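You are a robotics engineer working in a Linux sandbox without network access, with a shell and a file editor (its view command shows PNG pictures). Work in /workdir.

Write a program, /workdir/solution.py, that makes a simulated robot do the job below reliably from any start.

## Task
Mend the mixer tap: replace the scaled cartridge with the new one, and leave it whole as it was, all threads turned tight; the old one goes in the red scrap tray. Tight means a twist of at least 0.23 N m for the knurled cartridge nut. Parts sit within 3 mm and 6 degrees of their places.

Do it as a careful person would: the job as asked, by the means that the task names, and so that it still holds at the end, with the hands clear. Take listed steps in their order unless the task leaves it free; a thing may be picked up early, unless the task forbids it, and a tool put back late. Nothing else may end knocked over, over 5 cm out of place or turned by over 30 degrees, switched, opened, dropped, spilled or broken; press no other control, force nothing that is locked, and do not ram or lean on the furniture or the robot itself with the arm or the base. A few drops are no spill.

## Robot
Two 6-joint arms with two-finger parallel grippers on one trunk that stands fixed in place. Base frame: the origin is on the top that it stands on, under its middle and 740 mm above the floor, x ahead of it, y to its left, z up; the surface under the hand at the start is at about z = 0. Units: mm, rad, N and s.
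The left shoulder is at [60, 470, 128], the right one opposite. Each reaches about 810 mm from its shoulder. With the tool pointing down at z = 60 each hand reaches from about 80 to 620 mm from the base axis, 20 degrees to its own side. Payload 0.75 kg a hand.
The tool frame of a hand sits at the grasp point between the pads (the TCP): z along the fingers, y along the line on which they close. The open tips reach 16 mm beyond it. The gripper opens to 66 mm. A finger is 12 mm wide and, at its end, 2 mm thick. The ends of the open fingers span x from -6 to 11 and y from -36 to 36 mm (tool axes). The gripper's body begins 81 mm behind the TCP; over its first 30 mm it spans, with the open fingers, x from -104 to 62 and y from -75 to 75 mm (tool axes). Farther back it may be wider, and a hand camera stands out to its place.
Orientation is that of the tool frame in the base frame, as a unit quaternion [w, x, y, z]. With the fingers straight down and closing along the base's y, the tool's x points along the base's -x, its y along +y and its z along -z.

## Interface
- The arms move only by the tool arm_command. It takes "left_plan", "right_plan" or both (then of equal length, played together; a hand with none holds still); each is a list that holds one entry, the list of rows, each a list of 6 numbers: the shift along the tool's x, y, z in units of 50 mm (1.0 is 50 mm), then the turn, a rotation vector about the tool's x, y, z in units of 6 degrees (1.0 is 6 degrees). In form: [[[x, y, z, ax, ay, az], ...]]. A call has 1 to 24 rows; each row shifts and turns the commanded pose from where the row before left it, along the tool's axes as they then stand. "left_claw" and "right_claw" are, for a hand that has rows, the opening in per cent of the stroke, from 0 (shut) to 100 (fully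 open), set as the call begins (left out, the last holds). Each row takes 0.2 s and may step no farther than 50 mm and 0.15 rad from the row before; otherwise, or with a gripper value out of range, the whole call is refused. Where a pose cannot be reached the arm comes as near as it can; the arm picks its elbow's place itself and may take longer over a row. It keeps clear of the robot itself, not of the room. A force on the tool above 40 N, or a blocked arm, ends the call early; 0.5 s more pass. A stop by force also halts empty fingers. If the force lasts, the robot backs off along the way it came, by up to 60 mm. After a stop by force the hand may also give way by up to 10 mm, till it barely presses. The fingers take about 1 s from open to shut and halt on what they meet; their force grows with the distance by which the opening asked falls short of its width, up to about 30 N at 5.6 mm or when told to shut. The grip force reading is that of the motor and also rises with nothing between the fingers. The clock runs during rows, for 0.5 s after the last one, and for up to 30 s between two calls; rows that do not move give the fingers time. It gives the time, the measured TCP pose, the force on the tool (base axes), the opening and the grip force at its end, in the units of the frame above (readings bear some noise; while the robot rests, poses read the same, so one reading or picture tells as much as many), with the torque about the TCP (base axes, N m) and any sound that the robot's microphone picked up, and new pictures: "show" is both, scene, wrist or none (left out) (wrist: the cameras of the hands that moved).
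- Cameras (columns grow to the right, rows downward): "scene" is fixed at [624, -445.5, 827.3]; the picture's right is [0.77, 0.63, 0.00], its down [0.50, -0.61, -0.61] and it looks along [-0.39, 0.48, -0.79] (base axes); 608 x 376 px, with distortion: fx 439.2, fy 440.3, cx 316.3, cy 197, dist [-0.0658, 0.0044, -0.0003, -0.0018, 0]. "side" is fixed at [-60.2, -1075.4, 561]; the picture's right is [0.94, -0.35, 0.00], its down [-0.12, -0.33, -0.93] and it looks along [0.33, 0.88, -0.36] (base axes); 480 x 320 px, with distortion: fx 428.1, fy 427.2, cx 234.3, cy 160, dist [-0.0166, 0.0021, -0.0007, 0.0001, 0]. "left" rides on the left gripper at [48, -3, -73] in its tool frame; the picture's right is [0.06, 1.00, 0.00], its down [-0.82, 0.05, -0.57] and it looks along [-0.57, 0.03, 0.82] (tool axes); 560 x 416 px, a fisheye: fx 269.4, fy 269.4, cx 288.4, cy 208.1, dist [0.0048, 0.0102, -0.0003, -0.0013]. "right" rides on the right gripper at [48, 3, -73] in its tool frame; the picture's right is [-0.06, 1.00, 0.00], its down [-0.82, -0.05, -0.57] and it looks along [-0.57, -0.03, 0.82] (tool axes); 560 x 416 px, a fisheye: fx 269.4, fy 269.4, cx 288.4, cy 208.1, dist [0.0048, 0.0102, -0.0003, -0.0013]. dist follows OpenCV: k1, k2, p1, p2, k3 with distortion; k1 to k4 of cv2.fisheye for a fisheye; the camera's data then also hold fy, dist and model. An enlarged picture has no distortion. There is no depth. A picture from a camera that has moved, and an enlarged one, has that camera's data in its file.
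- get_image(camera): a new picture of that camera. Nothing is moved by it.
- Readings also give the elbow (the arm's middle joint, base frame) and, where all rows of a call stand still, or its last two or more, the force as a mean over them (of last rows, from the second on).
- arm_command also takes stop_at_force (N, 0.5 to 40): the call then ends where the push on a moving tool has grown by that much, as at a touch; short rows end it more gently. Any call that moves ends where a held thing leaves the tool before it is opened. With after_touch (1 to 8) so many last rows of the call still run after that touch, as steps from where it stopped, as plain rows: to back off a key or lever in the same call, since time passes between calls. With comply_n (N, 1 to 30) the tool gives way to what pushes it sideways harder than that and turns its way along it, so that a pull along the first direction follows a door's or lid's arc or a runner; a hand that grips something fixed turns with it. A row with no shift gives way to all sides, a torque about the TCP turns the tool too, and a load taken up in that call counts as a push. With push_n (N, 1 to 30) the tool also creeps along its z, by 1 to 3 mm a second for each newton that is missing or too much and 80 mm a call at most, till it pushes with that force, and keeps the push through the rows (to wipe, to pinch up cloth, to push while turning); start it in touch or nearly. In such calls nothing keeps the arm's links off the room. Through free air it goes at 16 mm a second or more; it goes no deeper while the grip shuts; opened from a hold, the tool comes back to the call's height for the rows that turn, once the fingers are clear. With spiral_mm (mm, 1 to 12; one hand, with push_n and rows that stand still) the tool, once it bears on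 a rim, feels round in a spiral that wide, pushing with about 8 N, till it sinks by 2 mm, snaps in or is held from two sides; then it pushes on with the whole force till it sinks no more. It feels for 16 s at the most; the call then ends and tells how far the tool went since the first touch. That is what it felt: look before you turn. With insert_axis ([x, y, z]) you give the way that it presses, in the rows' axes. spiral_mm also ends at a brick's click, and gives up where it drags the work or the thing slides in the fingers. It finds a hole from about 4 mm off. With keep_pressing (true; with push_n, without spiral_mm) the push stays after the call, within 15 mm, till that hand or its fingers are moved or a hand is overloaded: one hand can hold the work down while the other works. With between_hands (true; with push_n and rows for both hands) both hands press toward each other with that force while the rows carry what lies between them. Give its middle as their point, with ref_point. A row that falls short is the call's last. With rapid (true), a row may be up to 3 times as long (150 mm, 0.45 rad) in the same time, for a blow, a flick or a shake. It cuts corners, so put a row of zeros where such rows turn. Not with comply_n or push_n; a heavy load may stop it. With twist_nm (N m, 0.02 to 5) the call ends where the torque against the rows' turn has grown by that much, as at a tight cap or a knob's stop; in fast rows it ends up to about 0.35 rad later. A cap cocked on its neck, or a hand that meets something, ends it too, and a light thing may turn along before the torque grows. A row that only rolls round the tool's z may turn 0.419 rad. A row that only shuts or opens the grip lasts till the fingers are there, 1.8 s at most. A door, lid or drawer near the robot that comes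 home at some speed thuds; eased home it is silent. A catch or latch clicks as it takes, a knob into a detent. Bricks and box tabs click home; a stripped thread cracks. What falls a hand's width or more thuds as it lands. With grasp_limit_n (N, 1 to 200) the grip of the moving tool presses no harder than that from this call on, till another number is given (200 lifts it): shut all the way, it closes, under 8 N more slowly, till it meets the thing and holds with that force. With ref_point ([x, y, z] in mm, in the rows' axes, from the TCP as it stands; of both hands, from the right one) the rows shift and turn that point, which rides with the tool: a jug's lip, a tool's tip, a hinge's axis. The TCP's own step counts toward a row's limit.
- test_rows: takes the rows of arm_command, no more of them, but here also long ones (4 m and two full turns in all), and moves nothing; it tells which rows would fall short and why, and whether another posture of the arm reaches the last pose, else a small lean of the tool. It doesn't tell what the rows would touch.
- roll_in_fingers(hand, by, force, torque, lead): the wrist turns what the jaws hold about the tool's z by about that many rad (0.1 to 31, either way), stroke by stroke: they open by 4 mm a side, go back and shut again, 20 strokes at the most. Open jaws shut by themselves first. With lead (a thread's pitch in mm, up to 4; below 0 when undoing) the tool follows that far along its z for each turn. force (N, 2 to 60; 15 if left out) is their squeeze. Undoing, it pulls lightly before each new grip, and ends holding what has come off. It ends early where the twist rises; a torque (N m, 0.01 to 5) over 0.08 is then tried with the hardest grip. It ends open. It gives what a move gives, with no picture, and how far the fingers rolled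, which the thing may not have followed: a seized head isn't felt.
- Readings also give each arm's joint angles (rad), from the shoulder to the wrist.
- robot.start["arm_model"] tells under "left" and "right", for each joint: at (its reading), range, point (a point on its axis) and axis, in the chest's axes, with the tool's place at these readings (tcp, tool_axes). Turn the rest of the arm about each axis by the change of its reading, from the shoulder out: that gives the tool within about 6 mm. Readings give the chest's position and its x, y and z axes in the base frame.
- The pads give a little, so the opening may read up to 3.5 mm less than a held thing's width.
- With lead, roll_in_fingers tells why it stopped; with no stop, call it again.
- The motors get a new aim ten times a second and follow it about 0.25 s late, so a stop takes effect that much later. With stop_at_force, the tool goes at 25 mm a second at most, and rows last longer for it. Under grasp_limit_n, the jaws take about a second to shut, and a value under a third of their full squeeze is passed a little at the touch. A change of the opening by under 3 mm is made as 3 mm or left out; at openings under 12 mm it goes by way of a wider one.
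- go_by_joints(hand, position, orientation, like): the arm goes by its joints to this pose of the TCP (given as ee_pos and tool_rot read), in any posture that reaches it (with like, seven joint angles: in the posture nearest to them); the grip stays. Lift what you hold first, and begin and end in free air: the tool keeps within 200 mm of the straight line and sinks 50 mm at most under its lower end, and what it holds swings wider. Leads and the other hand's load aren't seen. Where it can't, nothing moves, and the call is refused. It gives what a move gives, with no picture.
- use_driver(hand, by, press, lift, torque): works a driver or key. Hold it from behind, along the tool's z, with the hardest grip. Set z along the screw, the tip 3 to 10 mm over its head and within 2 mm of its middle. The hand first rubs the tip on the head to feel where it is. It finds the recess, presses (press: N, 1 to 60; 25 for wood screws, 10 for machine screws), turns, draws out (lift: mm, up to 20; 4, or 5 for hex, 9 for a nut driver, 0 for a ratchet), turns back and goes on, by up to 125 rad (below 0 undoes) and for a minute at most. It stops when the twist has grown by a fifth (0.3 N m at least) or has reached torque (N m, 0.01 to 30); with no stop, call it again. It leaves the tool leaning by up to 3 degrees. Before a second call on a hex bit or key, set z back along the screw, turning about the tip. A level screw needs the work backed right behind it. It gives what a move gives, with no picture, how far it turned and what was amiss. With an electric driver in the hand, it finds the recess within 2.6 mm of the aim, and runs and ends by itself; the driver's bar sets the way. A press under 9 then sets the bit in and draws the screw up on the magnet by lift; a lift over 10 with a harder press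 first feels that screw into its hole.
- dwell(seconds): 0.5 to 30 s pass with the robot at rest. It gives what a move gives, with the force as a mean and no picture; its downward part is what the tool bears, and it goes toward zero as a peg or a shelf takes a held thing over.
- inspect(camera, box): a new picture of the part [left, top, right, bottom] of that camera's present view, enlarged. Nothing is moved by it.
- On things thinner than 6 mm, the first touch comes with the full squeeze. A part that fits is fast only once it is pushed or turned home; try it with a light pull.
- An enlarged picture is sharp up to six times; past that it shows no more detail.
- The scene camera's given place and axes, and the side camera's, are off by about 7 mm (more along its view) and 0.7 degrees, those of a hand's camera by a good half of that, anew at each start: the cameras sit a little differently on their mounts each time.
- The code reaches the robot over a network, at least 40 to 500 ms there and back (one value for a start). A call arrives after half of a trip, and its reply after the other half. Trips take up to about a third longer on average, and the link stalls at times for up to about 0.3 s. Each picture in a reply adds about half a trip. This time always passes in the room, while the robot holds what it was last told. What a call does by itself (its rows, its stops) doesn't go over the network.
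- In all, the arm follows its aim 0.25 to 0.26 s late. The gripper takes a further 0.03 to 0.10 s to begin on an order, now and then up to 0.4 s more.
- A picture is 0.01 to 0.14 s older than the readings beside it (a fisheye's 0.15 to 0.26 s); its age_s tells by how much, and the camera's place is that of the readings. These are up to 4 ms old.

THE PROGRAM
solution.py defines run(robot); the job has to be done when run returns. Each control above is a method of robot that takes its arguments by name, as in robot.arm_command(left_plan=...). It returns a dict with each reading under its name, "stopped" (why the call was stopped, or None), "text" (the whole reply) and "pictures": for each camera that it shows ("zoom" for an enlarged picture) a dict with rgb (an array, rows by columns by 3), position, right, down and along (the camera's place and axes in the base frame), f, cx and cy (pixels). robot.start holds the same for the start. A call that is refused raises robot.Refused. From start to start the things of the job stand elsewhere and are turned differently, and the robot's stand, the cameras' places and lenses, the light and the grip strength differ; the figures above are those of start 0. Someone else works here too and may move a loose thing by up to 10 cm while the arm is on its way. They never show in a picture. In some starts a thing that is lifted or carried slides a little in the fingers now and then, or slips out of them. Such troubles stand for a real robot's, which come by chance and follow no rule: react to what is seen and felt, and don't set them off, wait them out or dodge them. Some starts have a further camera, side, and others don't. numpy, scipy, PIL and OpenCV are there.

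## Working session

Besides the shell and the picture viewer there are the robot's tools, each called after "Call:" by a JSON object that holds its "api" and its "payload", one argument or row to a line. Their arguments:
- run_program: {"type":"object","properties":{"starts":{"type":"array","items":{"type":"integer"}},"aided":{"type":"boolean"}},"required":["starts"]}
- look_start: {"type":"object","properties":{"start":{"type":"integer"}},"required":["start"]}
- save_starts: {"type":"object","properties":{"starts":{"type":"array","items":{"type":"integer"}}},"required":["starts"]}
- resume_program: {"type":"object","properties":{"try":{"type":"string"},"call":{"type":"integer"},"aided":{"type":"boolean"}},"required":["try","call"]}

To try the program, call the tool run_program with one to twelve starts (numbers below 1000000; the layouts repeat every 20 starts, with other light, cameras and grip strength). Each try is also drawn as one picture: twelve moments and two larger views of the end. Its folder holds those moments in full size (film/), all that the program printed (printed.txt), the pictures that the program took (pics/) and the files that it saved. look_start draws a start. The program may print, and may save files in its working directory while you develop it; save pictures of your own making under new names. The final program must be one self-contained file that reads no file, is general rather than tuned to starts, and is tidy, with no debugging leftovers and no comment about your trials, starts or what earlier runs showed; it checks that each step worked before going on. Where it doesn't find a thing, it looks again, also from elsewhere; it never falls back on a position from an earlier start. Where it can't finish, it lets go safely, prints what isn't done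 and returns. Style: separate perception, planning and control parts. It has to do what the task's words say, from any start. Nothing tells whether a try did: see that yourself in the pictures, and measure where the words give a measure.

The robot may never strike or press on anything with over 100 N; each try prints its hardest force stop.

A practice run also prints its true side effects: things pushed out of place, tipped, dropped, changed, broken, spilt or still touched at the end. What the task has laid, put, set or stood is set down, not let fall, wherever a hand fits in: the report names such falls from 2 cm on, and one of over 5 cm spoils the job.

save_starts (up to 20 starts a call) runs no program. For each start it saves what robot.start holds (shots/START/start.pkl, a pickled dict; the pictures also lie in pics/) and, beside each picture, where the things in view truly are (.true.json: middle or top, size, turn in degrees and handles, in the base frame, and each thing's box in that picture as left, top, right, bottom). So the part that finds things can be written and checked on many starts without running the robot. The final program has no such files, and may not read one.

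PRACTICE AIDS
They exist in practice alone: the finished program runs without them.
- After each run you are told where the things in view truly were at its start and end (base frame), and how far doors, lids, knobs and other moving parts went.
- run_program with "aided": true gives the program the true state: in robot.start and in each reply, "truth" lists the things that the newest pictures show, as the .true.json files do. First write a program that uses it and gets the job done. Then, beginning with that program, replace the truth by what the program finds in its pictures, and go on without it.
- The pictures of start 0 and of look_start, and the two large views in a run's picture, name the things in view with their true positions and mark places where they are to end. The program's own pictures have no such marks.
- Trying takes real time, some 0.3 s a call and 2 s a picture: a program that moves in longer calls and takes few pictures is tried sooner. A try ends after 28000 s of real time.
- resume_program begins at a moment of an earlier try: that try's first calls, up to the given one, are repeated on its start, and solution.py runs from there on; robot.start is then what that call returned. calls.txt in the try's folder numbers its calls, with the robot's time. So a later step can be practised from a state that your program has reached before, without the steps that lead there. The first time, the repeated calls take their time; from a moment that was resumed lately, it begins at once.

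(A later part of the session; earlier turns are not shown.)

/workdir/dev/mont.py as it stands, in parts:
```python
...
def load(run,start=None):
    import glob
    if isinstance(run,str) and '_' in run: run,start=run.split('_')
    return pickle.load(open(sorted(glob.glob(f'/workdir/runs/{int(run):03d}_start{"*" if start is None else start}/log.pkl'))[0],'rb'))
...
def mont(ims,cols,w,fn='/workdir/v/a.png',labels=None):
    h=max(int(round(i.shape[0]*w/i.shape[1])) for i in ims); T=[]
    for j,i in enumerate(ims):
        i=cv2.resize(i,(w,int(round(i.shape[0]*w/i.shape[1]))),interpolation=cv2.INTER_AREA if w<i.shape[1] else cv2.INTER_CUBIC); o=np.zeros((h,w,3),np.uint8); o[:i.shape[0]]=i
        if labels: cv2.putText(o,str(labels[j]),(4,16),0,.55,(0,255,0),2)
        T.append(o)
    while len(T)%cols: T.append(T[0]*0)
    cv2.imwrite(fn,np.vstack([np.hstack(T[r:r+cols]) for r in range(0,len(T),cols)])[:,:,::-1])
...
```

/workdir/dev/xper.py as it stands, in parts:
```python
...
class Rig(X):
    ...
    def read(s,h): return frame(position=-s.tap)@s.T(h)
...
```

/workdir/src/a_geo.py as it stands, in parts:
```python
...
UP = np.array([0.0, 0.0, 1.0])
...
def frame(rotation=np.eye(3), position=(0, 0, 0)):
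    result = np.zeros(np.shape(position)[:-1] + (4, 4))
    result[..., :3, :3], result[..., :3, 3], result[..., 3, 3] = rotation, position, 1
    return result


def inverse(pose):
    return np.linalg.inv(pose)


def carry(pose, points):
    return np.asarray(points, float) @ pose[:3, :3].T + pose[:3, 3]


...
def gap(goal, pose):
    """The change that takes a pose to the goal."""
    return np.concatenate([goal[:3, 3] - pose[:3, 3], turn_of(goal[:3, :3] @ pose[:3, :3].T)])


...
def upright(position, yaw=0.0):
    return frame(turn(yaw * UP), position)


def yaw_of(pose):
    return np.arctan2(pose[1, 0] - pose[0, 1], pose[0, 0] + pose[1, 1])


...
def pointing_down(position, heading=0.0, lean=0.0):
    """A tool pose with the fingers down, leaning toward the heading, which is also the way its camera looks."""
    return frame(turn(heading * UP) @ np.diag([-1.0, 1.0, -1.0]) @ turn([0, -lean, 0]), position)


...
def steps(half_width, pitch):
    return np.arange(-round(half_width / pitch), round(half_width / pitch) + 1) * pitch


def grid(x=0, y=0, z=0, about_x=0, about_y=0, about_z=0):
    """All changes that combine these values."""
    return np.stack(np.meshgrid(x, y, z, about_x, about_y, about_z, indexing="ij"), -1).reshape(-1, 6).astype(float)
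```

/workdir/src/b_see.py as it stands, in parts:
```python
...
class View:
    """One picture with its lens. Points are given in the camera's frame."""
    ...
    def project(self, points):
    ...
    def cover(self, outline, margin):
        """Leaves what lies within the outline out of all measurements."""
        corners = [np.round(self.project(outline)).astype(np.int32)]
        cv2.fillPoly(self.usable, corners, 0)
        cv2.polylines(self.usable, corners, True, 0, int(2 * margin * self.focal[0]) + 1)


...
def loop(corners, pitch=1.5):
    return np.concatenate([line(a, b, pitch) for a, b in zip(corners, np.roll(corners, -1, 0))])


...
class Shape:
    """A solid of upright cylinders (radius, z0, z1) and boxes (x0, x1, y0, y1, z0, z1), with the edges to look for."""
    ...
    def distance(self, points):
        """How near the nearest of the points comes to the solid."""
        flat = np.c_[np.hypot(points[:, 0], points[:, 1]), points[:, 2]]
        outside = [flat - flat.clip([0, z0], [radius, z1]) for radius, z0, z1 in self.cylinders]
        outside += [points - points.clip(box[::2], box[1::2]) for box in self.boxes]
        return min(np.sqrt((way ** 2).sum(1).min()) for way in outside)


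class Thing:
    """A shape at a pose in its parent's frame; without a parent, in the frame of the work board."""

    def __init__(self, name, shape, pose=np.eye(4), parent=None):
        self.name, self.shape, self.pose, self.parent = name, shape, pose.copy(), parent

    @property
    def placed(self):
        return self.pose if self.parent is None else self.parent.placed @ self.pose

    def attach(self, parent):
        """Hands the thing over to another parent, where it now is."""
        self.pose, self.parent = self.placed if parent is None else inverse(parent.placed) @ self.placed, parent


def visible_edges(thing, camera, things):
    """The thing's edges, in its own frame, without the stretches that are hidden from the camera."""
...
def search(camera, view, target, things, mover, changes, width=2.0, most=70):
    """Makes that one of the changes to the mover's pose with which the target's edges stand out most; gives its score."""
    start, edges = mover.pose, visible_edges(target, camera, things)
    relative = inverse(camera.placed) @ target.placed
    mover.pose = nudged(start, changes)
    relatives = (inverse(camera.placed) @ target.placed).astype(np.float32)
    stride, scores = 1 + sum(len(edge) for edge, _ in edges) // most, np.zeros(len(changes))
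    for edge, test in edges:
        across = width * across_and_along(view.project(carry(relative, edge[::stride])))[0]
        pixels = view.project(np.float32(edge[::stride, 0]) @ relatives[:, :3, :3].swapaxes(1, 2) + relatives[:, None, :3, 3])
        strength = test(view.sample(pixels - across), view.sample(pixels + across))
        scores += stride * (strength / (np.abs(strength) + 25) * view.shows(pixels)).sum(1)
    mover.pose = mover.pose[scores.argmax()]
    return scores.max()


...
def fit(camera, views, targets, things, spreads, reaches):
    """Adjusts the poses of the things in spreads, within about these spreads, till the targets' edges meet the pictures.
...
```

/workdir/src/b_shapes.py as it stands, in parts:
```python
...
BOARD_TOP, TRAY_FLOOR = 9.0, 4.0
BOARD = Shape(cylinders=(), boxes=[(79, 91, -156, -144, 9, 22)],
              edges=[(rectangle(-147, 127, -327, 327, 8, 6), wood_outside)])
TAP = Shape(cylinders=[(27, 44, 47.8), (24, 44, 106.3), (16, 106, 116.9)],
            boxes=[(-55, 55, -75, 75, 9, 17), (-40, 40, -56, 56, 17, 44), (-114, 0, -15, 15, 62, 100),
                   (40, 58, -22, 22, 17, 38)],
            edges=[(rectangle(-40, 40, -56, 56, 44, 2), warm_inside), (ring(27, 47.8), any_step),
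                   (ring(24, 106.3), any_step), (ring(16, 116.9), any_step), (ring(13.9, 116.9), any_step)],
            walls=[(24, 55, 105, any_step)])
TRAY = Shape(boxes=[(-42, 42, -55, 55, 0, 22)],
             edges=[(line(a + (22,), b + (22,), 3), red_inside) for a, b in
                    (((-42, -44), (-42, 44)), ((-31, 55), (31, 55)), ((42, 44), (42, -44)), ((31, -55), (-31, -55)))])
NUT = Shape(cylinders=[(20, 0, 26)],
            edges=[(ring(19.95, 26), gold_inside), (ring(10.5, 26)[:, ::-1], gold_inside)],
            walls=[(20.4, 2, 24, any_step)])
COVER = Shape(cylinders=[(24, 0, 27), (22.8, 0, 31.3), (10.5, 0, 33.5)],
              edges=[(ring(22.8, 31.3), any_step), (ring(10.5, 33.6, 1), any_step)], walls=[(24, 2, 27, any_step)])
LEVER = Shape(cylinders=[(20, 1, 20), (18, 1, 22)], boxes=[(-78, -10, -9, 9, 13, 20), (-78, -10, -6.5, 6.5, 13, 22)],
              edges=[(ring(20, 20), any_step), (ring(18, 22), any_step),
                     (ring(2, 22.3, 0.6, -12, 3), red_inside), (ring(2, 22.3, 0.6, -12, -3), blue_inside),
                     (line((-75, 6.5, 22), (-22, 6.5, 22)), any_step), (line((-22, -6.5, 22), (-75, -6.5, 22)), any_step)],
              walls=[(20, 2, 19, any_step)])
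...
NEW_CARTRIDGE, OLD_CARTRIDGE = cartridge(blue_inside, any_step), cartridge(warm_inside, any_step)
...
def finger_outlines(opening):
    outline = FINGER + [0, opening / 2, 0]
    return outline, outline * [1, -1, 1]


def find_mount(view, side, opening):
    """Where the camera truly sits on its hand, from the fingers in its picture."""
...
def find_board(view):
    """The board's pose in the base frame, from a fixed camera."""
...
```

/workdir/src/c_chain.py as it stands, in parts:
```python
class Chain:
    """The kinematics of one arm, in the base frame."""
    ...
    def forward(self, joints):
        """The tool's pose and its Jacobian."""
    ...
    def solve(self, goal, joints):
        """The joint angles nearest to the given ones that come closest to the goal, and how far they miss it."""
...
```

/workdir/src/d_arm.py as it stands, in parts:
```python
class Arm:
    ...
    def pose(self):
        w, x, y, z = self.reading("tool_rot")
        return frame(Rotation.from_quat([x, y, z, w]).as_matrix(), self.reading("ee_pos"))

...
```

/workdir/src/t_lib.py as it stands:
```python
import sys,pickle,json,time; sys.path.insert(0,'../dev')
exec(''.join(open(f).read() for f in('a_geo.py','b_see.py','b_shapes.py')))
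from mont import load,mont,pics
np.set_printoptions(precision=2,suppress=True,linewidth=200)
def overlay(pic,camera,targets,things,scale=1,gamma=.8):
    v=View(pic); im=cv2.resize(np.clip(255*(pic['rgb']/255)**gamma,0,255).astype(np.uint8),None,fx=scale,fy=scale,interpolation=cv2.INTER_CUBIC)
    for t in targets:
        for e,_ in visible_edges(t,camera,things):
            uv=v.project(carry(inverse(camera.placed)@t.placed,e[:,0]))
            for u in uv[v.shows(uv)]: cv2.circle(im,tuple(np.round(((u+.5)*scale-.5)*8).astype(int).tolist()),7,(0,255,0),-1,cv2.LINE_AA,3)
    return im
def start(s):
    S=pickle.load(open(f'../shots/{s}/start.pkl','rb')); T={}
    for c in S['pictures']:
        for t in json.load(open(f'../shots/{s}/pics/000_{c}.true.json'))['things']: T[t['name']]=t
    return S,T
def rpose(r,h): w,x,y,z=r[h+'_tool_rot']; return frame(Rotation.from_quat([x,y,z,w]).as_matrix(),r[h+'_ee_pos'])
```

```bash
cd /workdir/src; python3 - <<'EOF'
from t_lib import *
exec(open('c_chain.py').read())
S,T=start(16); print(S['arm_model']['left'])
ch=Chain(S,'left'); L=load('021_16')
G=[gap(rpose(r,'left'),ch.forward(np.array(r['left_joint angles'])[ch.moving])[0])*[1,1,1,57,57,57] for n,k,r in L if 'left_ee_pos' in r]
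print(np.mean(G,0),np.std(G,0),np.abs(G).max(0))
for z in(140,170,190,200,210):
  for lean in(0,10,20): 
    q,m=ch.solve(pointing_down([370,30,z],np.radians(-55),np.radians(lean)),np.array([1,.5,.9,0,1.6,0.])); print(z,lean,q,round(m,1))
print(ch.solve(pointing_down([280,400,250],0,0),np.array([1,.5,.9,0,1.6,0.])))
EOF
ls ../runs; tail -30 ../runs/016_start16/printed.txt; tail -30 ../runs/017*/printed.txt
```

```text
{'at': [0.87144, 0.11641, 0.00017, 1.20463, 0.0, 1.83539, 0.86778], 'range': [[-3.05433, 3.05433], [-1.81514, 1.22173], [0.0, 0.0], [0.03491, 3.10669], [-3.05433, 3.05433], [-1.8326, 2.19911], [-3.05433, 3.05433]], 'point': [[60.0, 470.0, -48.0], [60.0, 470.0, 0.0], [60.0, 470.0, 0.0], [120.5, 398.1, 291.1], [245.3, 249.8, 340.5], [307.6, 175.6, 365.3], [306.6, 176.8, 260.5]], 'axis': [[0.0, 0.0, -1.0], [0.7652, 0.6438, 0.0], [0.0, 0.0, 0.0], [0.7652, 0.6438, 0.0], [-0.6238, 0.7415, -0.2473], [0.7652, 0.6438, 0.0], [0.0094, -0.0112, 0.9999]], 'slides': [False, False, False, False, False, False, False], 'tcp': [305.8, 177.9, 165.6], 'tool_axes': [[-1.0, 0.0028, 0.0087], [0.0029, 0.9999, 0.0112], [-0.0086, 0.0112, -0.9999]]}
[ 0.28 -0.1   0.13  0.01  0.01 -0.  ] [0.29 0.25 0.34 0.06 0.06 0.06] [0.86 0.95 1.12 0.2  0.16 0.15]
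140 0 [ 0.96  0.7   0.8   0.    1.64 -0.  ] 0.0
140 10 [ 0.96  0.54  1.1   0.    1.33 -0.  ] 0.0
140 20 [ 0.96  0.41  1.33  0.    1.05 -0.01] 0.0
170 0 [ 0.96  0.73  0.65  0.    1.76 -0.  ] 0.0
170 10 [ 0.96  0.53  1.    0.    1.43 -0.  ] 0.0
170 20 [ 0.96  0.4   1.25  0.    1.14 -0.  ] 0.0
190 0 [ 0.96  0.77  0.5   0.    1.87 -0.  ] 0.0
190 10 [ 0.96  0.54  0.92  0.    1.51 -0.  ] 0.0
190 20 [ 0.96  0.39  1.19  0.    1.21 -0.  ] 0.0
200 0 [ 0.96  0.82  0.38  0.    1.95 -0.  ] 0.0
200 10 [ 0.96  0.55  0.88  0.    1.54 -0.  ] 0.0
200 20 [ 0.96  0.39  1.16  0.    1.24 -0.  ] 0.0
210 0 [ 0.96  0.86  0.27  0.    2.02 -0.  ] 2.0
210 10 [ 0.96  0.56  0.83  0.    1.58 -0.  ] 0.0
210 20 [ 0.96  0.4   1.12  0.    1.28 -0.  ] 0.0
(array([ 0.31, -0.42,  1.91,  0.  ,  1.65,  0.31]), np.float64(0.00017968804992180538))
002_start0
003_start16
004_start16
006_start16
007_start16
008_start16
009_start16
010_start16
011_start16
011_start3
012_start16
012_start3
013_start16
014_start16
015_start16
016_start16
017_start16
018_start16
019_start16
020_start16
021_start16
look [  2.69   0.15 200.95] err [-0.81  2.75  3.95 -1.51  2.02 -0.92] 0.96
sink 1.4/26/0.5 0.8/21/0.4 0.8/18/0.5 0.6/14/0.3 0.4/11/0.3 0.1/6/0.2 0.0/3/0.5 0.2/1/0.2
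look [ -3.12 170.31 112.3 ] err [-2.02  2.61  2.9  -1.61  1.76  0.34] 0.95
look [ -2.12 169.31 112.04] err [-1.52 -0.49  3.64 -1.53  1.27  0.45] 0.99
look [ -3.39 172.96 107.9 ] err [-2.39 -0.04  3.3  -1.63  1.37  0.56] 0.95
    new cartridge [317.0, 202.0, 38.0] [25.0, 25.0, 58.0] -78.0 0 [9.0, 67.0]
    scaled cartridge [399.0, 227.0, 38.0] [25.0, 25.0, 58.0] -89.0 0 [9.0, 67.0]
sink 1.4/23/0.5 0.4/20/0.5 0.8/17/0.7 0.4/13/1.1 0.2/9/1.6 0.4/7/2.0 0.6/2/1.9 0.6/-2/1.5
stem 32 [ -1.  172.6  63.5] F [-2.0, 0.7, 0.5] Tz -0.03 o 17.2 q6 1.04 
look [  2.33   1.45 206.97] err [-0.97  2.55  4.37 -1.69  1.96 -0.94] 0.94
sink 1.5/27/1.5 1.6/24/0.5 1.5/21/0.9 0.6/18/1.0 0.9/15/1.3 1.6/1/1.3 0.2/-4/1.2
look [  2.64  -0.24 176.01] err [-0.46  2.46  3.91 -1.59  2.13 -0.7 ] 0.99
sink 0.7/17/1.3 0.3/14/0.6 0.8/12/0.5 0.8/11/0.6 0.8/11/1.1 1.1/7/1.2 0.9/3/1.1 1.0/1/1.0 1.6/-2/0.8
in 52 [  3.1   1.2 157.2] F [4.4, -6.0, 3.9] Tz 0.04 o 17.2 q6 1.059 
    new cartridge [320.0, 30.0, 130.0] [25.0, 25.0, 58.0] -90.0 0 [101.0, 159.0]
look [ 43.17 126.46  66.5 ] err [-2.13  1.76  3.3  -1.63  1.84  0.52] 0.97
    knurled cartridge nut [362.0, 158.0, 22.0] [41.0, 40.0, 26.0] -86.0 0 [9.0, 35.0]
sink 1.9/32/1.3 0.6/28/0.2 1.0/23/0.5 0.5/19/0.6 0.1/15/0.7 0.1/10/0.4 0.5/7/0.4 0.6/4/0.4 1.1/-2/0.5 1.2/-2/0.5 0.7/-2/0.4
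nut 70 [ 42.5 127.1  32. ] F [-3.6, 2.1, 4.4] Tz 0.04 o 39.3 q6 -0.216 
look [  0.37   1.38 199.57] err [-0.53  2.58  5.07 -1.41  2.28 -0.79] 0.93
sink 1.4/40/1.9 1.6/36/0.9 0.5/31/1.4 0.6/27/1.9 0.3/22/1.9 0.8/19/1.9 0.1/17/2.1 0.9/10/2.7 0.6/7/0.9 0.3/2/0.4 0.3/1/0.4
look [ -0.49   0.36 160.09] err [-0.89  2.66  4.59 -1.36  2.25 -0.5 ] 0.99
    knurled cartridge nut [318.0, 32.0, 150.0] [41.0, 40.0, 26.0] -85.0 0 [137.0, 163.0]
 11 [  0.7  -0.8 139. ] F [0.8, -1.1, 4.6] Tz 0.03 o 39.3 q6 0.009 
    knurled cartridge nut [320.0, 29.0, 129.0] [41.0, 40.0, 26.0] -86.0 1 [115.0, 142.0]
 13 [  0.6  -0.3 135.7] F [1.9, -4.4, 9.9] Tz -0.04 o 39.3 q6 0.009 
    new cartridge [320.0, 30.0, 130.0] [25.0, 25.0, 58.0] -92.0 0 [101.0, 159.0]
    knurled cartridge nut [320.0, 30.0, 126.0] [41.0, 40.0, 26.0] -86.0 0 [113.0, 139.0]
grip 20 [  0.2  -0.8 129.2] F [8.0, -12.8, 1.2] Tz 0.05 o 39.3 q6 2.691 
 21 [ -0.3   2.2 128.3] F [6.3, -10.6, 2.4] Tz 0.06 o 39.3 q6 0.007 
 22 [  1.5   0.  128. ] F [1.5, -3.1, 0.1] Tz 0.07 o 39.3 q6 -2.697 
    new cartridge [320.0, 30.0, 130.0] [25.0, 25.0, 58.0] -92.0 0 [101.0, 159.0]
    knurled cartridge nut [320.0, 30.0, 124.0] [41.0, 40.0, 26.0] -35.0 0 [111.0, 137.0]
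    basin mixer tap [292.0, 30.0, 63.0] [150.0, 167.0, 108.0] -90.0 0 [9.0, 117.0]
grip 27 [  0.3  -1.3 132. ] F [-6.6, 10.5, -4.5] Tz -0.04 o 39.3 q6 2.695 
 28 [ -0.6   2.  131.8] F [-2.3, 2.7, 0.7] Tz 0.06 o 39.3 q6 0.007 
 29 [  1.8  -0.2 131.1] F [2.7, -5.1, 1.0] Tz 0.03 o 39.3 q6 -2.69 
    new cartridge [321.0, 30.0, 130.0] [25.0, 25.0, 58.0] -92.0 0 [101.0, 159.0]
    knurled cartridge nut [320.0, 30.0, 123.0] [41.0, 40.0, 26.0] 17.0 0 [110.0, 136.0]
    basin mixer tap [292.0, 30.0, 63.0] [150.0, 167.0, 108.0] -90.0 0 [9.0, 117.0]
grip 34 [  0.4  -1.6 133.5] F [-4.6, 8.4, -0.4] Tz -0.05 o 39.3 q6 2.7 
 35 [ -0.7   2.5 132.8] F [-1.7, 3.9, 1.2] Tz 0.05 o 39.3 q6 0.009 
 36 [  2.2  -0.6 132.5] F [3.7, -6.0, 0.0] Tz 0.03 o 39.3 q6 -2.693 
    new cartridge [321.0, 30.0, 130.0] [25.0, 25.0, 58.0] -92.0 0 [101.0, 159.0]
    knurled cartridge nut [320.0, 30.0, 122.0] [41.0, 40.0, 26.0] 69.0 0 [109.0, 135.0]
    basin mixer tap [292.0, 30.0, 63.0] [150.0, 167.0, 108.0] -90.0 0 [9.0, 117.0]
grip 43 [  0.6   1.  132.2] F [3.9, -6.8, 1.2] Tz 0.06 o 39.3 q6 2.684 
 44 [  0.7   0.7 132. ] F [-0.5, 0.3, 1.0] Tz 0.09 o 39.3 q6 0.0 
 45 [ -2.6   4.2 131.2] F [0.5, -0.1, 6.7] Tz -0.53 o 38.9 q6 -0.319 stopped in row 3 (left hand): the torque grew by the amount asked; the commanded pose is now the measured one
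    new cartridge [319.0, 28.0, 130.0] [25.0, 25.0, 58.0] -90.0 0 [101.0, 159.0]
    knurled cartridge nut [318.0, 28.0, 121.0] [41.0, 40.0, 26.0] -97.0 0 [108.0, 134.0]
    basin mixer tap [290.0, 27.0, 63.0] [150.0, 167.0, 108.0] -88.0 0 [9.0, 117.0]
['stopped in row 3 (left hand): the torque grew by the amount asked; the commanded pose is now the measured one']
```

```bash
cd /workdir/src; cat > b_scene.py <<'EOF'


class Part(Thing):
    """A loose part of the tap.

    seat, entry and clear are the heights of its foot where it sits on the tap, where its close fit begins and where it
    is free of the tap. The pads hold it at the height hold over its foot, where it is width wide, from one of the
    headings. It looks the same in sides positions about its axis, and may be mounted in any of the turns.
    """

    def __init__(self, name, shape, tap, seat, entry, clear, hold, width, sides, headings, turns):
        super().__init__(name, shape, upright(seat * UP), tap)
        self.seat, self.entry, self.clear, self.hold, self.width = seat, entry, clear, hold, width
        self.sides, self.headings, self.turns = sides, headings, turns
        points = grid(steps(84, 12), steps(24, 12), 17)[:, :3]
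        self.footprint = points[shape.distance(points) < 5] * [1, 1, 0]


class Scene:
    """What is known of the things on the board."""

    ROUND = 360

    def __init__(self):
        self.board, self.tap, self.tray = Thing("board", BOARD), Thing("tap", TAP), Thing("scrap tray", TRAY)
        around, square = np.arange(12) * np.pi / 6, np.arange(4) * np.pi / 2
        along_handle = np.r_[steps(0.5, 0.25), steps(0.5, 0.25) + np.pi]
        self.lever = Part("lever", LEVER, self.tap, 145, 159, 159, 13.5, 39, 1, along_handle, [0])
        self.cover = Part("cover", COVER, self.tap, 107, 134, 159, 21, 47, self.ROUND, around, [0])
        self.nut = Part("nut", NUT, self.tap, 108, 120, 159, 15.5, 39.4, self.ROUND, [0], around)
        self.old = Part("old cartridge", OLD_CARTRIDGE, self.tap, 101, 117, 117, 50, 7, 4, square, square)
        self.new = Part("new cartridge", NEW_CARTRIDGE, None, 101, 117, 117, 50, 7, 4, square, square)
        self.things = [self.board, self.tap, self.lever, self.cover, self.nut, self.old]

    def locate(self, camera, views, doubt):
        """Corrects the pose of the camera's hand, which is off by about doubt mm, by the edges of board and tap."""
        spreads = {camera.parent: np.repeat([doubt, doubt / 200], 3)}
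        if views[0].fisheye:
            reaches = np.geomspace(0.012 * min(doubt, 5), 0.008, 4)
            fit(camera, views[:1], [self.board], self.things, spreads, reaches)
            spreads[self.tap] = np.array([2, 2, 0, 0, 0, 0.03])
        return fit(camera, views, [self.board, self.tap], self.things, spreads, [0.02, 0.012, 0.007, 0.004])

    def locate_anew(self, camera, view):
        """The same for a hand whose pose is only roughly known."""
        turns = grid(about_x=steps(0.2, 0.02), about_y=steps(0.2, 0.02), about_z=steps(0.15, 0.03))
        search(camera, view, self.board, self.things, camera.parent, turns, 6)
        self.locate(camera, [view], 15)
        return self.locate(camera, [view], 3)

    def measure(self, camera, views, thing, spread):
        """Fits the thing to the pictures, within about this spread; tells how well it fits. A poor fit changes nothing."""
        hand, spread = camera.parent, np.array(spread, float)
        before = hand.pose, thing.pose
        search(camera, views[-1], thing, self.things, thing, grid(*(steps(2.5 * s, 0.6 * s + 1e-6) for s in spread[:3])), 2.5)
        if thing.sides < self.ROUND and spread[5] > 0.02:
            yaws = grid(about_z=steps(min(2.5 * spread[5], np.pi / thing.sides), 0.04))
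            search(camera, views[-1], thing, self.things, thing, yaws, 2.5, 200)
        spreads = {hand: np.repeat([1, 0.004], 3), thing: spread * [1, 1, 1, 1, 1, thing.sides < self.ROUND]}
        targets = [thing, self.board, self.tap][:3 - (thing is self.tap)]
        share, count = fit(camera, views, targets, self.things, spreads, [0.02, 0.012, 0.007, 0.004, 0.003])[thing]
        share *= min(1, count / 40)
        if share < self.FOUND:
            hand.pose, thing.pose = before
        return share

    FOUND = 0.6

    def seek(self, camera, view, thing):
        """Searches a whole picture for a thing that stands on the board; tells whether it is there."""
        before, others = (thing.pose, thing.parent), [other for other in self.things if other is not thing]
        height, yaw, tries = BOARD_TOP * (thing is not self.tap), yaw_of(thing.placed), []
        thing.parent, things = None, others + [thing]
        for place in grid(steps(200, 50), steps(400, 50), height)[:, :3]:
            seen_at = carry(inverse(camera.placed), place)
            if np.linalg.norm(seen_at) < 480 and (np.abs(view.project(seen_at) - view.centre) < 0.6 * view.size).all():
                thing.pose = upright(place, yaw)
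                tries.append((search(camera, view, thing, things, thing, grid(steps(26, 2), steps(26, 2))), thing.pose))
        results = []
        for _, thing.pose in sorted(tries, key=lambda entry: -entry[0])[:5]:
            if thing.sides < self.ROUND:
                search(camera, view, thing, things, thing, grid(about_z=steps(np.pi / thing.sides, 0.05)), most=200)
            spread = np.array([3, 3, 0, 0, 0, 0.1 * (thing.sides < self.ROUND)])
            share, count = fit(camera, [view], [thing], things, {thing: spread}, [0.015, 0.01, 0.01])[thing]
            results.append((share * min(1, count / 40), thing.pose))
        share, thing.pose = max(results, key=lambda entry: entry[0], default=(0, None))
        self.last = sorted([round(r[0], 2) for r in results])[::-1]
        if share < self.FOUND:
            thing.pose, thing.parent = before
            return False
        self.things = things
        return True
EOF
python3 - <<'EOF'
s=open('b_see.py').read()
s=s.replace('''        """How near the nearest of the points comes to the solid."""''','''        """How far each point is from the solid."""''').replace("return min(np.sqrt((way ** 2).sum(1).min()) for way in outside)","return np.sqrt(np.min([(way ** 2).sum(1) for way in outside], 0))")
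s=s.replace('''    """A shape at a pose in its parent's frame; without a parent, in the frame of the work board."""

    def __init__(self, name, shape, pose=np.eye(4), parent=None):
        self.name, self.shape, self.pose, self.parent = name, shape, pose.copy(), parent
''','''    """A shape at a pose in its parent's frame, or in the board's. It looks the same in sides positions about its axis."""

    def __init__(self, name, shape, pose=np.eye(4), parent=None, sides=1):
        self.name, self.shape, self.pose, self.parent, self.sides = name, shape, pose, parent, sides
''')
s=s.replace('''    start, edges = mover.pose, visible_edges(target, camera, things)
''','''    start, edges = mover.pose, visible_edges(target, camera, things)
''')
open('b_see.py','w').write(s)
s=open('b_scene.py').read().replace('Thing("scrap tray", TRAY)','Thing("scrap tray", TRAY, sides=2)')
open('b_scene.py','w').write(s)
s=open('t_lib.py').read().replace("'b_shapes.py')","'b_shapes.py','b_scene.py')"); open('t_lib.py','w').write(s)
EOF
cat > t2.py <<'EOF'
from t_lib import *
ims=[]
for s in range(40):
    S,T=start(s); tap=np.array(T['grey work board']['centre'])+[10,0,-11]; b=find_board(View(S['pictures']['scene'])); o=f'{s}'
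    for h in('left','right'):
        sc=Scene(); v=View(S['pictures'][h]); m=find_mount(v,h,66)
        for f in finger_outlines(66): v.cover(carry(inverse(m),loop(f,3)[:,0]),.015)
        hand=Thing('hand',Shape(),inverse(b)@rpose(S,h)); cam=Thing('cam',Shape(),m,hand); t=time.time()
        f=sc.locate_anew(cam,v); e=gap(hand.pose,frame(position=-tap)@rpose(S,h))
        o+=f' | {np.round(e*[1,1,1,57,57,57]).astype(int)} b {f[sc.board][0]:.2f}/{f[sc.board][1]} t {f[sc.tap][0]:.2f}/{f[sc.tap][1]} {np.abs(sc.tap.pose[:2,3]).max():.1f}'
        for th,n in((sc.new,'new cartridge'),(sc.tray,'red scrap tray')):
            ok=sc.seek(cam,v,th); o+=f' {n[:3]} {sc.last[0]:.2f},{sc.last[1]:.2f}'+(f' {np.linalg.norm(th.pose[:2,3]+tap[:2]-T[n]["centre"][:2]):.0f}mm' if ok else ' ---')
        ims.append((f[sc.board][0],s,overlay(S['pictures'][h],cam,sc.things,sc.things)))
    print(o,'%.1fs'%(time.time()-t))
ims.sort(key=lambda a:a[0]); mont([i[2] for i in ims[:6]],3,640,labels=[i[1] for i in ims])
EOF
time python3 t2.py
```

```text
0 | [ 3  3  2  2 -3 -2] b 1.00/208 t 0.71/77 0.7 new 0.74,0.42 1mm red 0.75,0.50 405mm | [ 3 -6  2 -2  0 -2] b 1.00/178 t 0.77/137 0.7 new 0.47,0.45 --- red 0.71,0.69 1mm 1.4s
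1 | [1 7 1 2 2 1] b 1.00/208 t 0.56/113 0.2 new 0.64,0.61 0mm red 0.71,0.49 3mm | [ 1 -2  1 -1  0 -2] b 0.99/160 t 0.61/124 0.5 new 0.73,0.40 1mm red 0.50,0.17 --- 1.5s
2 | [0 1 3 1 0 2] b 1.00/218 t 0.50/93 0.5 new 0.74,0.34 1mm red 0.71,0.38 2mm | [-4  6  2  2  0  0] b 1.00/225 t 0.81/133 0.5 new 0.45,0.44 --- red 0.72,0.70 1mm 1.4s
3 | [-1 -7 -1 -1 -4 -5] b 1.00/164 t 0.88/233 1.8 new 0.54,0.52 --- red 0.47,0.47 --- | [ 4 -6  0 -1  0 -1] b 1.00/141 t 0.85/215 1.9 new 0.69,0.68 2mm red 0.89,0.48 2mm 1.4s
4 | [-7 -5  4 -4  2  1] b 0.99/162 t 0.81/187 0.6 new 0.66,0.51 0mm red 0.68,0.42 2mm | [-4  0  1  4  2  1] b 0.98/139 t 0.91/244 1.5 new 0.48,0.47 --- red 1.00,0.51 2mm 1.3s
5 | [ 1 -2  2  0 -1  0] b 1.00/218 t 0.61/124 0.3 new 0.63,0.41 1mm red 0.50,0.49 --- | [-3 10  1  0 -3  0] b 0.99/180 t 0.53/108 0.8 new 0.73,0.41 1mm red 0.50,0.16 --- 1.4s
6 | [ 1 -9  0  0 -5  1] b 0.99/172 t 0.75/172 1.0 new 0.56,0.50 --- red 0.96,0.31 4mm | [ 3 -3  2 -2  2  2] b 0.99/210 t 0.55/100 0.9 new 0.38,0.37 --- red 0.54,0.16 --- 1.5s
7 | [-9 -8  2 -3  0 -5] b 1.00/228 t 0.56/118 0.0 new 0.65,0.36 1mm red 0.69,0.45 1mm | [-2  1  3  1  2  1] b 1.00/213 t 0.72/133 1.0 new 0.42,0.39 --- red 0.50,0.17 --- 1.5s
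8 | [-2 -1  1  0 -1  1] b 1.00/194 t 0.79/119 0.5 new 0.73,0.41 1mm red 0.70,0.36 28mm | [-2 -1  4  1  2 -1] b 1.00/230 t 0.68/81 2.8 new 0.47,0.38 --- red 0.59,0.51 --- 1.3s
9 | [-4 -5  1 -2 -2  6] b 0.98/189 t 0.83/182 0.4 new 0.74,0.73 1mm red 0.72,0.29 27mm | [ 5  8  1 -3 -6  3] b 1.00/202 t 0.88/113 2.2 new 0.70,0.66 2mm red 0.50,0.49 --- 1.3s
10 | [-5  1  5 -3  4  1] b 1.00/235 t 0.51/109 0.6 new 0.70,0.70 1mm red 0.86,0.55 403mm | [ 0  2  0  1 -1 -2] b 0.97/147 t 0.73/185 1.6 new 0.52,0.51 --- red 0.71,0.51 1mm 1.3s
11 | [-3 -3  2 -2  1  1] b 0.99/173 t 0.90/231 0.7 new 0.64,0.64 0mm red 0.96,0.53 3mm | [ 2  1  0  0 -1  0] b 1.00/144 t 0.83/193 1.6 new 0.34,0.34 --- red 0.33,0.28 --- 1.1s
12 | [-1  0  3  0  1  1] b 0.99/219 t 0.58/118 0.1 new 0.72,0.66 1mm red 1.00,0.70 1mm | [-1  4  2  0 -2  3] b 0.99/236 t 0.67/149 0.4 new 0.46,0.40 --- red 0.68,0.50 2mm 1.4s
13 | [0 1 2 0 1 1] b 0.99/170 t 0.77/182 0.5 new 0.37,0.37 --- red 0.61,0.26 26mm | [-2  3  1  0 -1 -2] b 0.95/203 t 0.75/173 0.5 new 0.43,0.36 --- red 0.71,0.29 2mm 1.4s
14 | [-1 -2  1 -2  1  0] b 1.00/171 t 0.94/245 0.7 new 0.71,0.71 1mm red 0.98,0.52 3mm | [ 5  3 -1 -1 -2 -4] b 1.00/132 t 0.85/148 1.8 new 0.45,0.45 --- red 0.44,0.22 --- 1.2s
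15 | [ 5  9  3  3  2 -3] b 0.99/219 t 0.56/109 0.3 new 0.39,0.34 --- red 0.71,0.53 2mm | [ 1  8  4  0 -3 -6] b 0.98/166 t 0.50/111 1.0 new 0.39,0.33 --- red 0.50,0.17 --- 1.4s
16 | [-2  2  2 -2  2 -1] b 0.99/153 t 0.88/222 0.4 new 0.68,0.66 231mm red 0.65,0.22 29mm | [-1  7  1  1 -1 -5] b 0.99/175 t 0.54/108 0.6 new 0.72,0.72 1mm red 0.51,0.18 --- 1.4s
17 | [-4 -6  2 -2 -2  3] b 0.99/156 t 0.78/168 0.3 new 0.67,0.65 0mm red 0.60,0.50 27mm | [-6 13  1  2 -3  1] b 0.98/165 t 0.74/166 0.4 new 0.83,0.48 1mm red 0.77,0.66 1mm 1.4s
18 | [ 2  7  4  0  3 -3] b 1.00/173 t 0.92/241 0.7 new 0.54,0.39 --- red 0.51,0.43 --- | [ 3 -4 -2 -1 -1  5] b 1.00/141 t 0.84/204 2.4 new 0.54,0.47 --- red 0.40,0.32 --- 1.2s
19 | [-3 -3  2  0 -1 -1] b 1.00/226 t 0.68/125 0.4 new 0.62,0.42 0mm red 0.78,0.51 404mm | [-2  0  1  0  1 -1] b 1.00/204 t 0.78/124 0.4 new 0.47,0.46 --- red 0.74,0.41 1mm 1.3s
20 | [ 2  1  2  2 -2 -2] b 1.00/218 t 0.64/113 0.2 new 0.70,0.45 1mm red 0.71,0.41 3mm | [ 4 -6  3 -2  0 -2] b 0.99/218 t 0.58/95 0.7 new 0.63,0.39 2mm red 0.50,0.22 --- 1.3s
21 | [2 8 1 2 1 1] b 1.00/218 t 0.60/122 0.4 new 0.68,0.40 0mm red 0.98,0.68 2mm | [ 1 -3  1 -1  1 -2] b 1.00/218 t 0.72/173 0.2 new 0.49,0.45 --- red 0.71,0.66 2mm 1.4s
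22 | [1 1 3 1 0 2] b 1.00/220 t 0.66/91 0.7 new 0.68,0.46 1mm red 0.89,0.50 403mm | [-5  6  2  2  0  0] b 0.99/238 t 0.64/122 0.1 new 0.66,0.43 1mm red 0.71,0.41 2mm 1.4s
23 | [ -4 -10   0  -2  -4  -5] b 0.99/199 t 0.56/119 1.6 new 0.66,0.40 1mm red 0.50,0.45 --- | [ 3 -5  1 -1  0 -1] b 0.99/142 t 0.72/171 1.3 new 0.73,0.45 2mm red 0.92,0.42 2mm 1.4s
24 | [-8 -5  5 -4  2  2] b 0.98/176 t 0.59/131 0.7 new 0.46,0.38 --- red 0.60,0.47 2mm | [-4 -1  1  4  2  1] b 1.00/156 t 0.94/251 1.5 new 0.45,0.41 --- red 1.00,0.38 3mm 1.3s
25 | [ 2  1  0  0 -1  0] b 1.00/143 t 0.90/227 0.7 new 0.63,0.47 1mm red 0.47,0.45 --- | [-3 10  1  0 -3  0] b 1.00/157 t 0.65/141 0.4 new 0.73,0.48 1mm red 0.50,0.21 --- 1.5s
26 | [ -2 -13   1  -1  -5   1] b 0.99/155 t 0.57/108 0.2 new 0.70,0.65 260mm red 0.78,0.45 2mm | [ 3 -4  1 -2  1  2] b 1.00/201 t 0.50/73 0.6 new 0.40,0.38 --- red 0.57,0.21 --- 1.5s
27 | [-8 -9  3 -3  0 -5] b 0.99/232 t 0.54/109 0.1 new 0.67,0.42 2mm red 0.33,0.22 --- | [-3  0  3  1  2  1] b 1.00/221 t 0.82/149 0.7 new 0.44,0.37 --- red 0.67,0.31 2mm 1.4s
28 | [-2  0  0  0 -1  1] b 0.99/219 t 0.83/155 0.4 new 0.71,0.63 1mm red 0.84,0.57 407mm | [-3 -2  4  1  3 -1] b 1.00/231 t 0.74/79 0.3 new 0.41,0.36 --- red 0.71,0.71 0mm 1.3s
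29 | [-4 -6  2 -2 -1  6] b 1.00/232 t 0.79/171 0.4 new 0.70,0.69 1mm red 0.71,0.65 1mm | [ 3  7 -1 -3 -5  2] b 0.98/211 t 0.61/90 0.5 new 0.72,0.53 1mm red 0.71,0.48 2mm 1.3s
30 | [-5  1  4 -3  4  1] b 1.00/232 t 0.67/149 0.2 new 0.62,0.59 1mm red 0.82,0.67 2mm | [-2 -1 -3  1 -1 -2] b 0.97/153 t 0.55/139 1.3 new 0.89,0.79 4mm red 1.00,0.60 3mm 1.3s
31 | [-3 -2  2 -2  1  1] b 0.99/167 t 0.90/241 0.8 new 0.63,0.63 1mm red 0.42,0.41 --- | [ 0 -6 -5  1 -1  0] b 0.99/145 t 0.61/134 1.6 new 0.45,0.39 --- red 0.38,0.34 --- 1.1s
32 | [-1  1  2 -1  1  1] b 0.99/148 t 0.90/225 0.1 new 0.68,0.67 162mm red 0.60,0.45 28mm | [-1  6  2  0 -2  3] b 0.98/190 t 0.55/113 0.5 new 0.48,0.45 --- red 0.51,0.18 --- 1.3s
33 | [-2  0  1  0  1  1] b 0.99/222 t 0.53/104 0.6 new 0.75,0.75 1mm red 0.90,0.46 1mm | [ 1  2  1  0 -1 -2] b 0.99/136 t 0.70/180 1.5 new 0.69,0.69 1mm red 0.93,0.44 2mm 1.3s
34 | [-1 -1  2 -2  1 -1] b 0.99/174 t 0.83/213 1.1 new 0.68,0.68 1mm red 0.89,0.49 4mm | [ 4  3 -1 -1 -2 -4] b 1.00/136 t 0.85/138 1.5 new 0.48,0.40 --- red 0.24,0.24 --- 1.1s
35 | [ 4 11  2  2  2 -3] b 0.96/201 t 0.61/118 0.3 new 0.69,0.41 1mm red 0.85,0.44 2mm | [ 0  7  2  0 -4 -6] b 1.00/185 t 0.76/171 0.5 new 0.45,0.40 --- red 0.78,0.38 1mm 1.4s
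36 | [-1  2  3 -2  2 -1] b 0.99/172 t 0.79/199 0.3 new 0.62,0.60 0mm red 0.55,0.27 --- | [-2  7  2  1 -1 -4] b 0.99/173 t 0.48/103 0.4 new 0.74,0.74 0mm red 0.51,0.26 --- 1.4s
37 | [-3 -7  2 -2 -1  3] b 0.99/169 t 0.78/170 0.4 new 0.66,0.66 0mm red 0.93,0.58 1mm | [ 5  7 -5 -1 -3  1] b 1.00/104 t 0.33/1 0.1 new 0.36,0.35 --- red 0.63,0.11 20mm 0.7s
38 | [ 1  8  4 -1  3 -3] b 1.00/174 t 0.92/242 0.7 new 0.41,0.40 --- red 0.55,0.38 --- | [-4  9  6 -2 -2  4] b 0.99/143 t 0.58/118 0.5 new 0.48,0.46 --- red 0.40,0.38 --- 1.2s
39 | [-3 -3  1  0 -1 -1] b 1.00/229 t 0.61/110 0.3 new 0.62,0.39 0mm red 0.71,0.51 3mm | [-2  0  0  0  1 -1] b 1.00/226 t 0.62/118 0.8 new 0.45,0.33 --- red 0.71,0.60 3mm 1.2s
real	2m4.613s
user	2m1.073s
sys	0m3.342s
```

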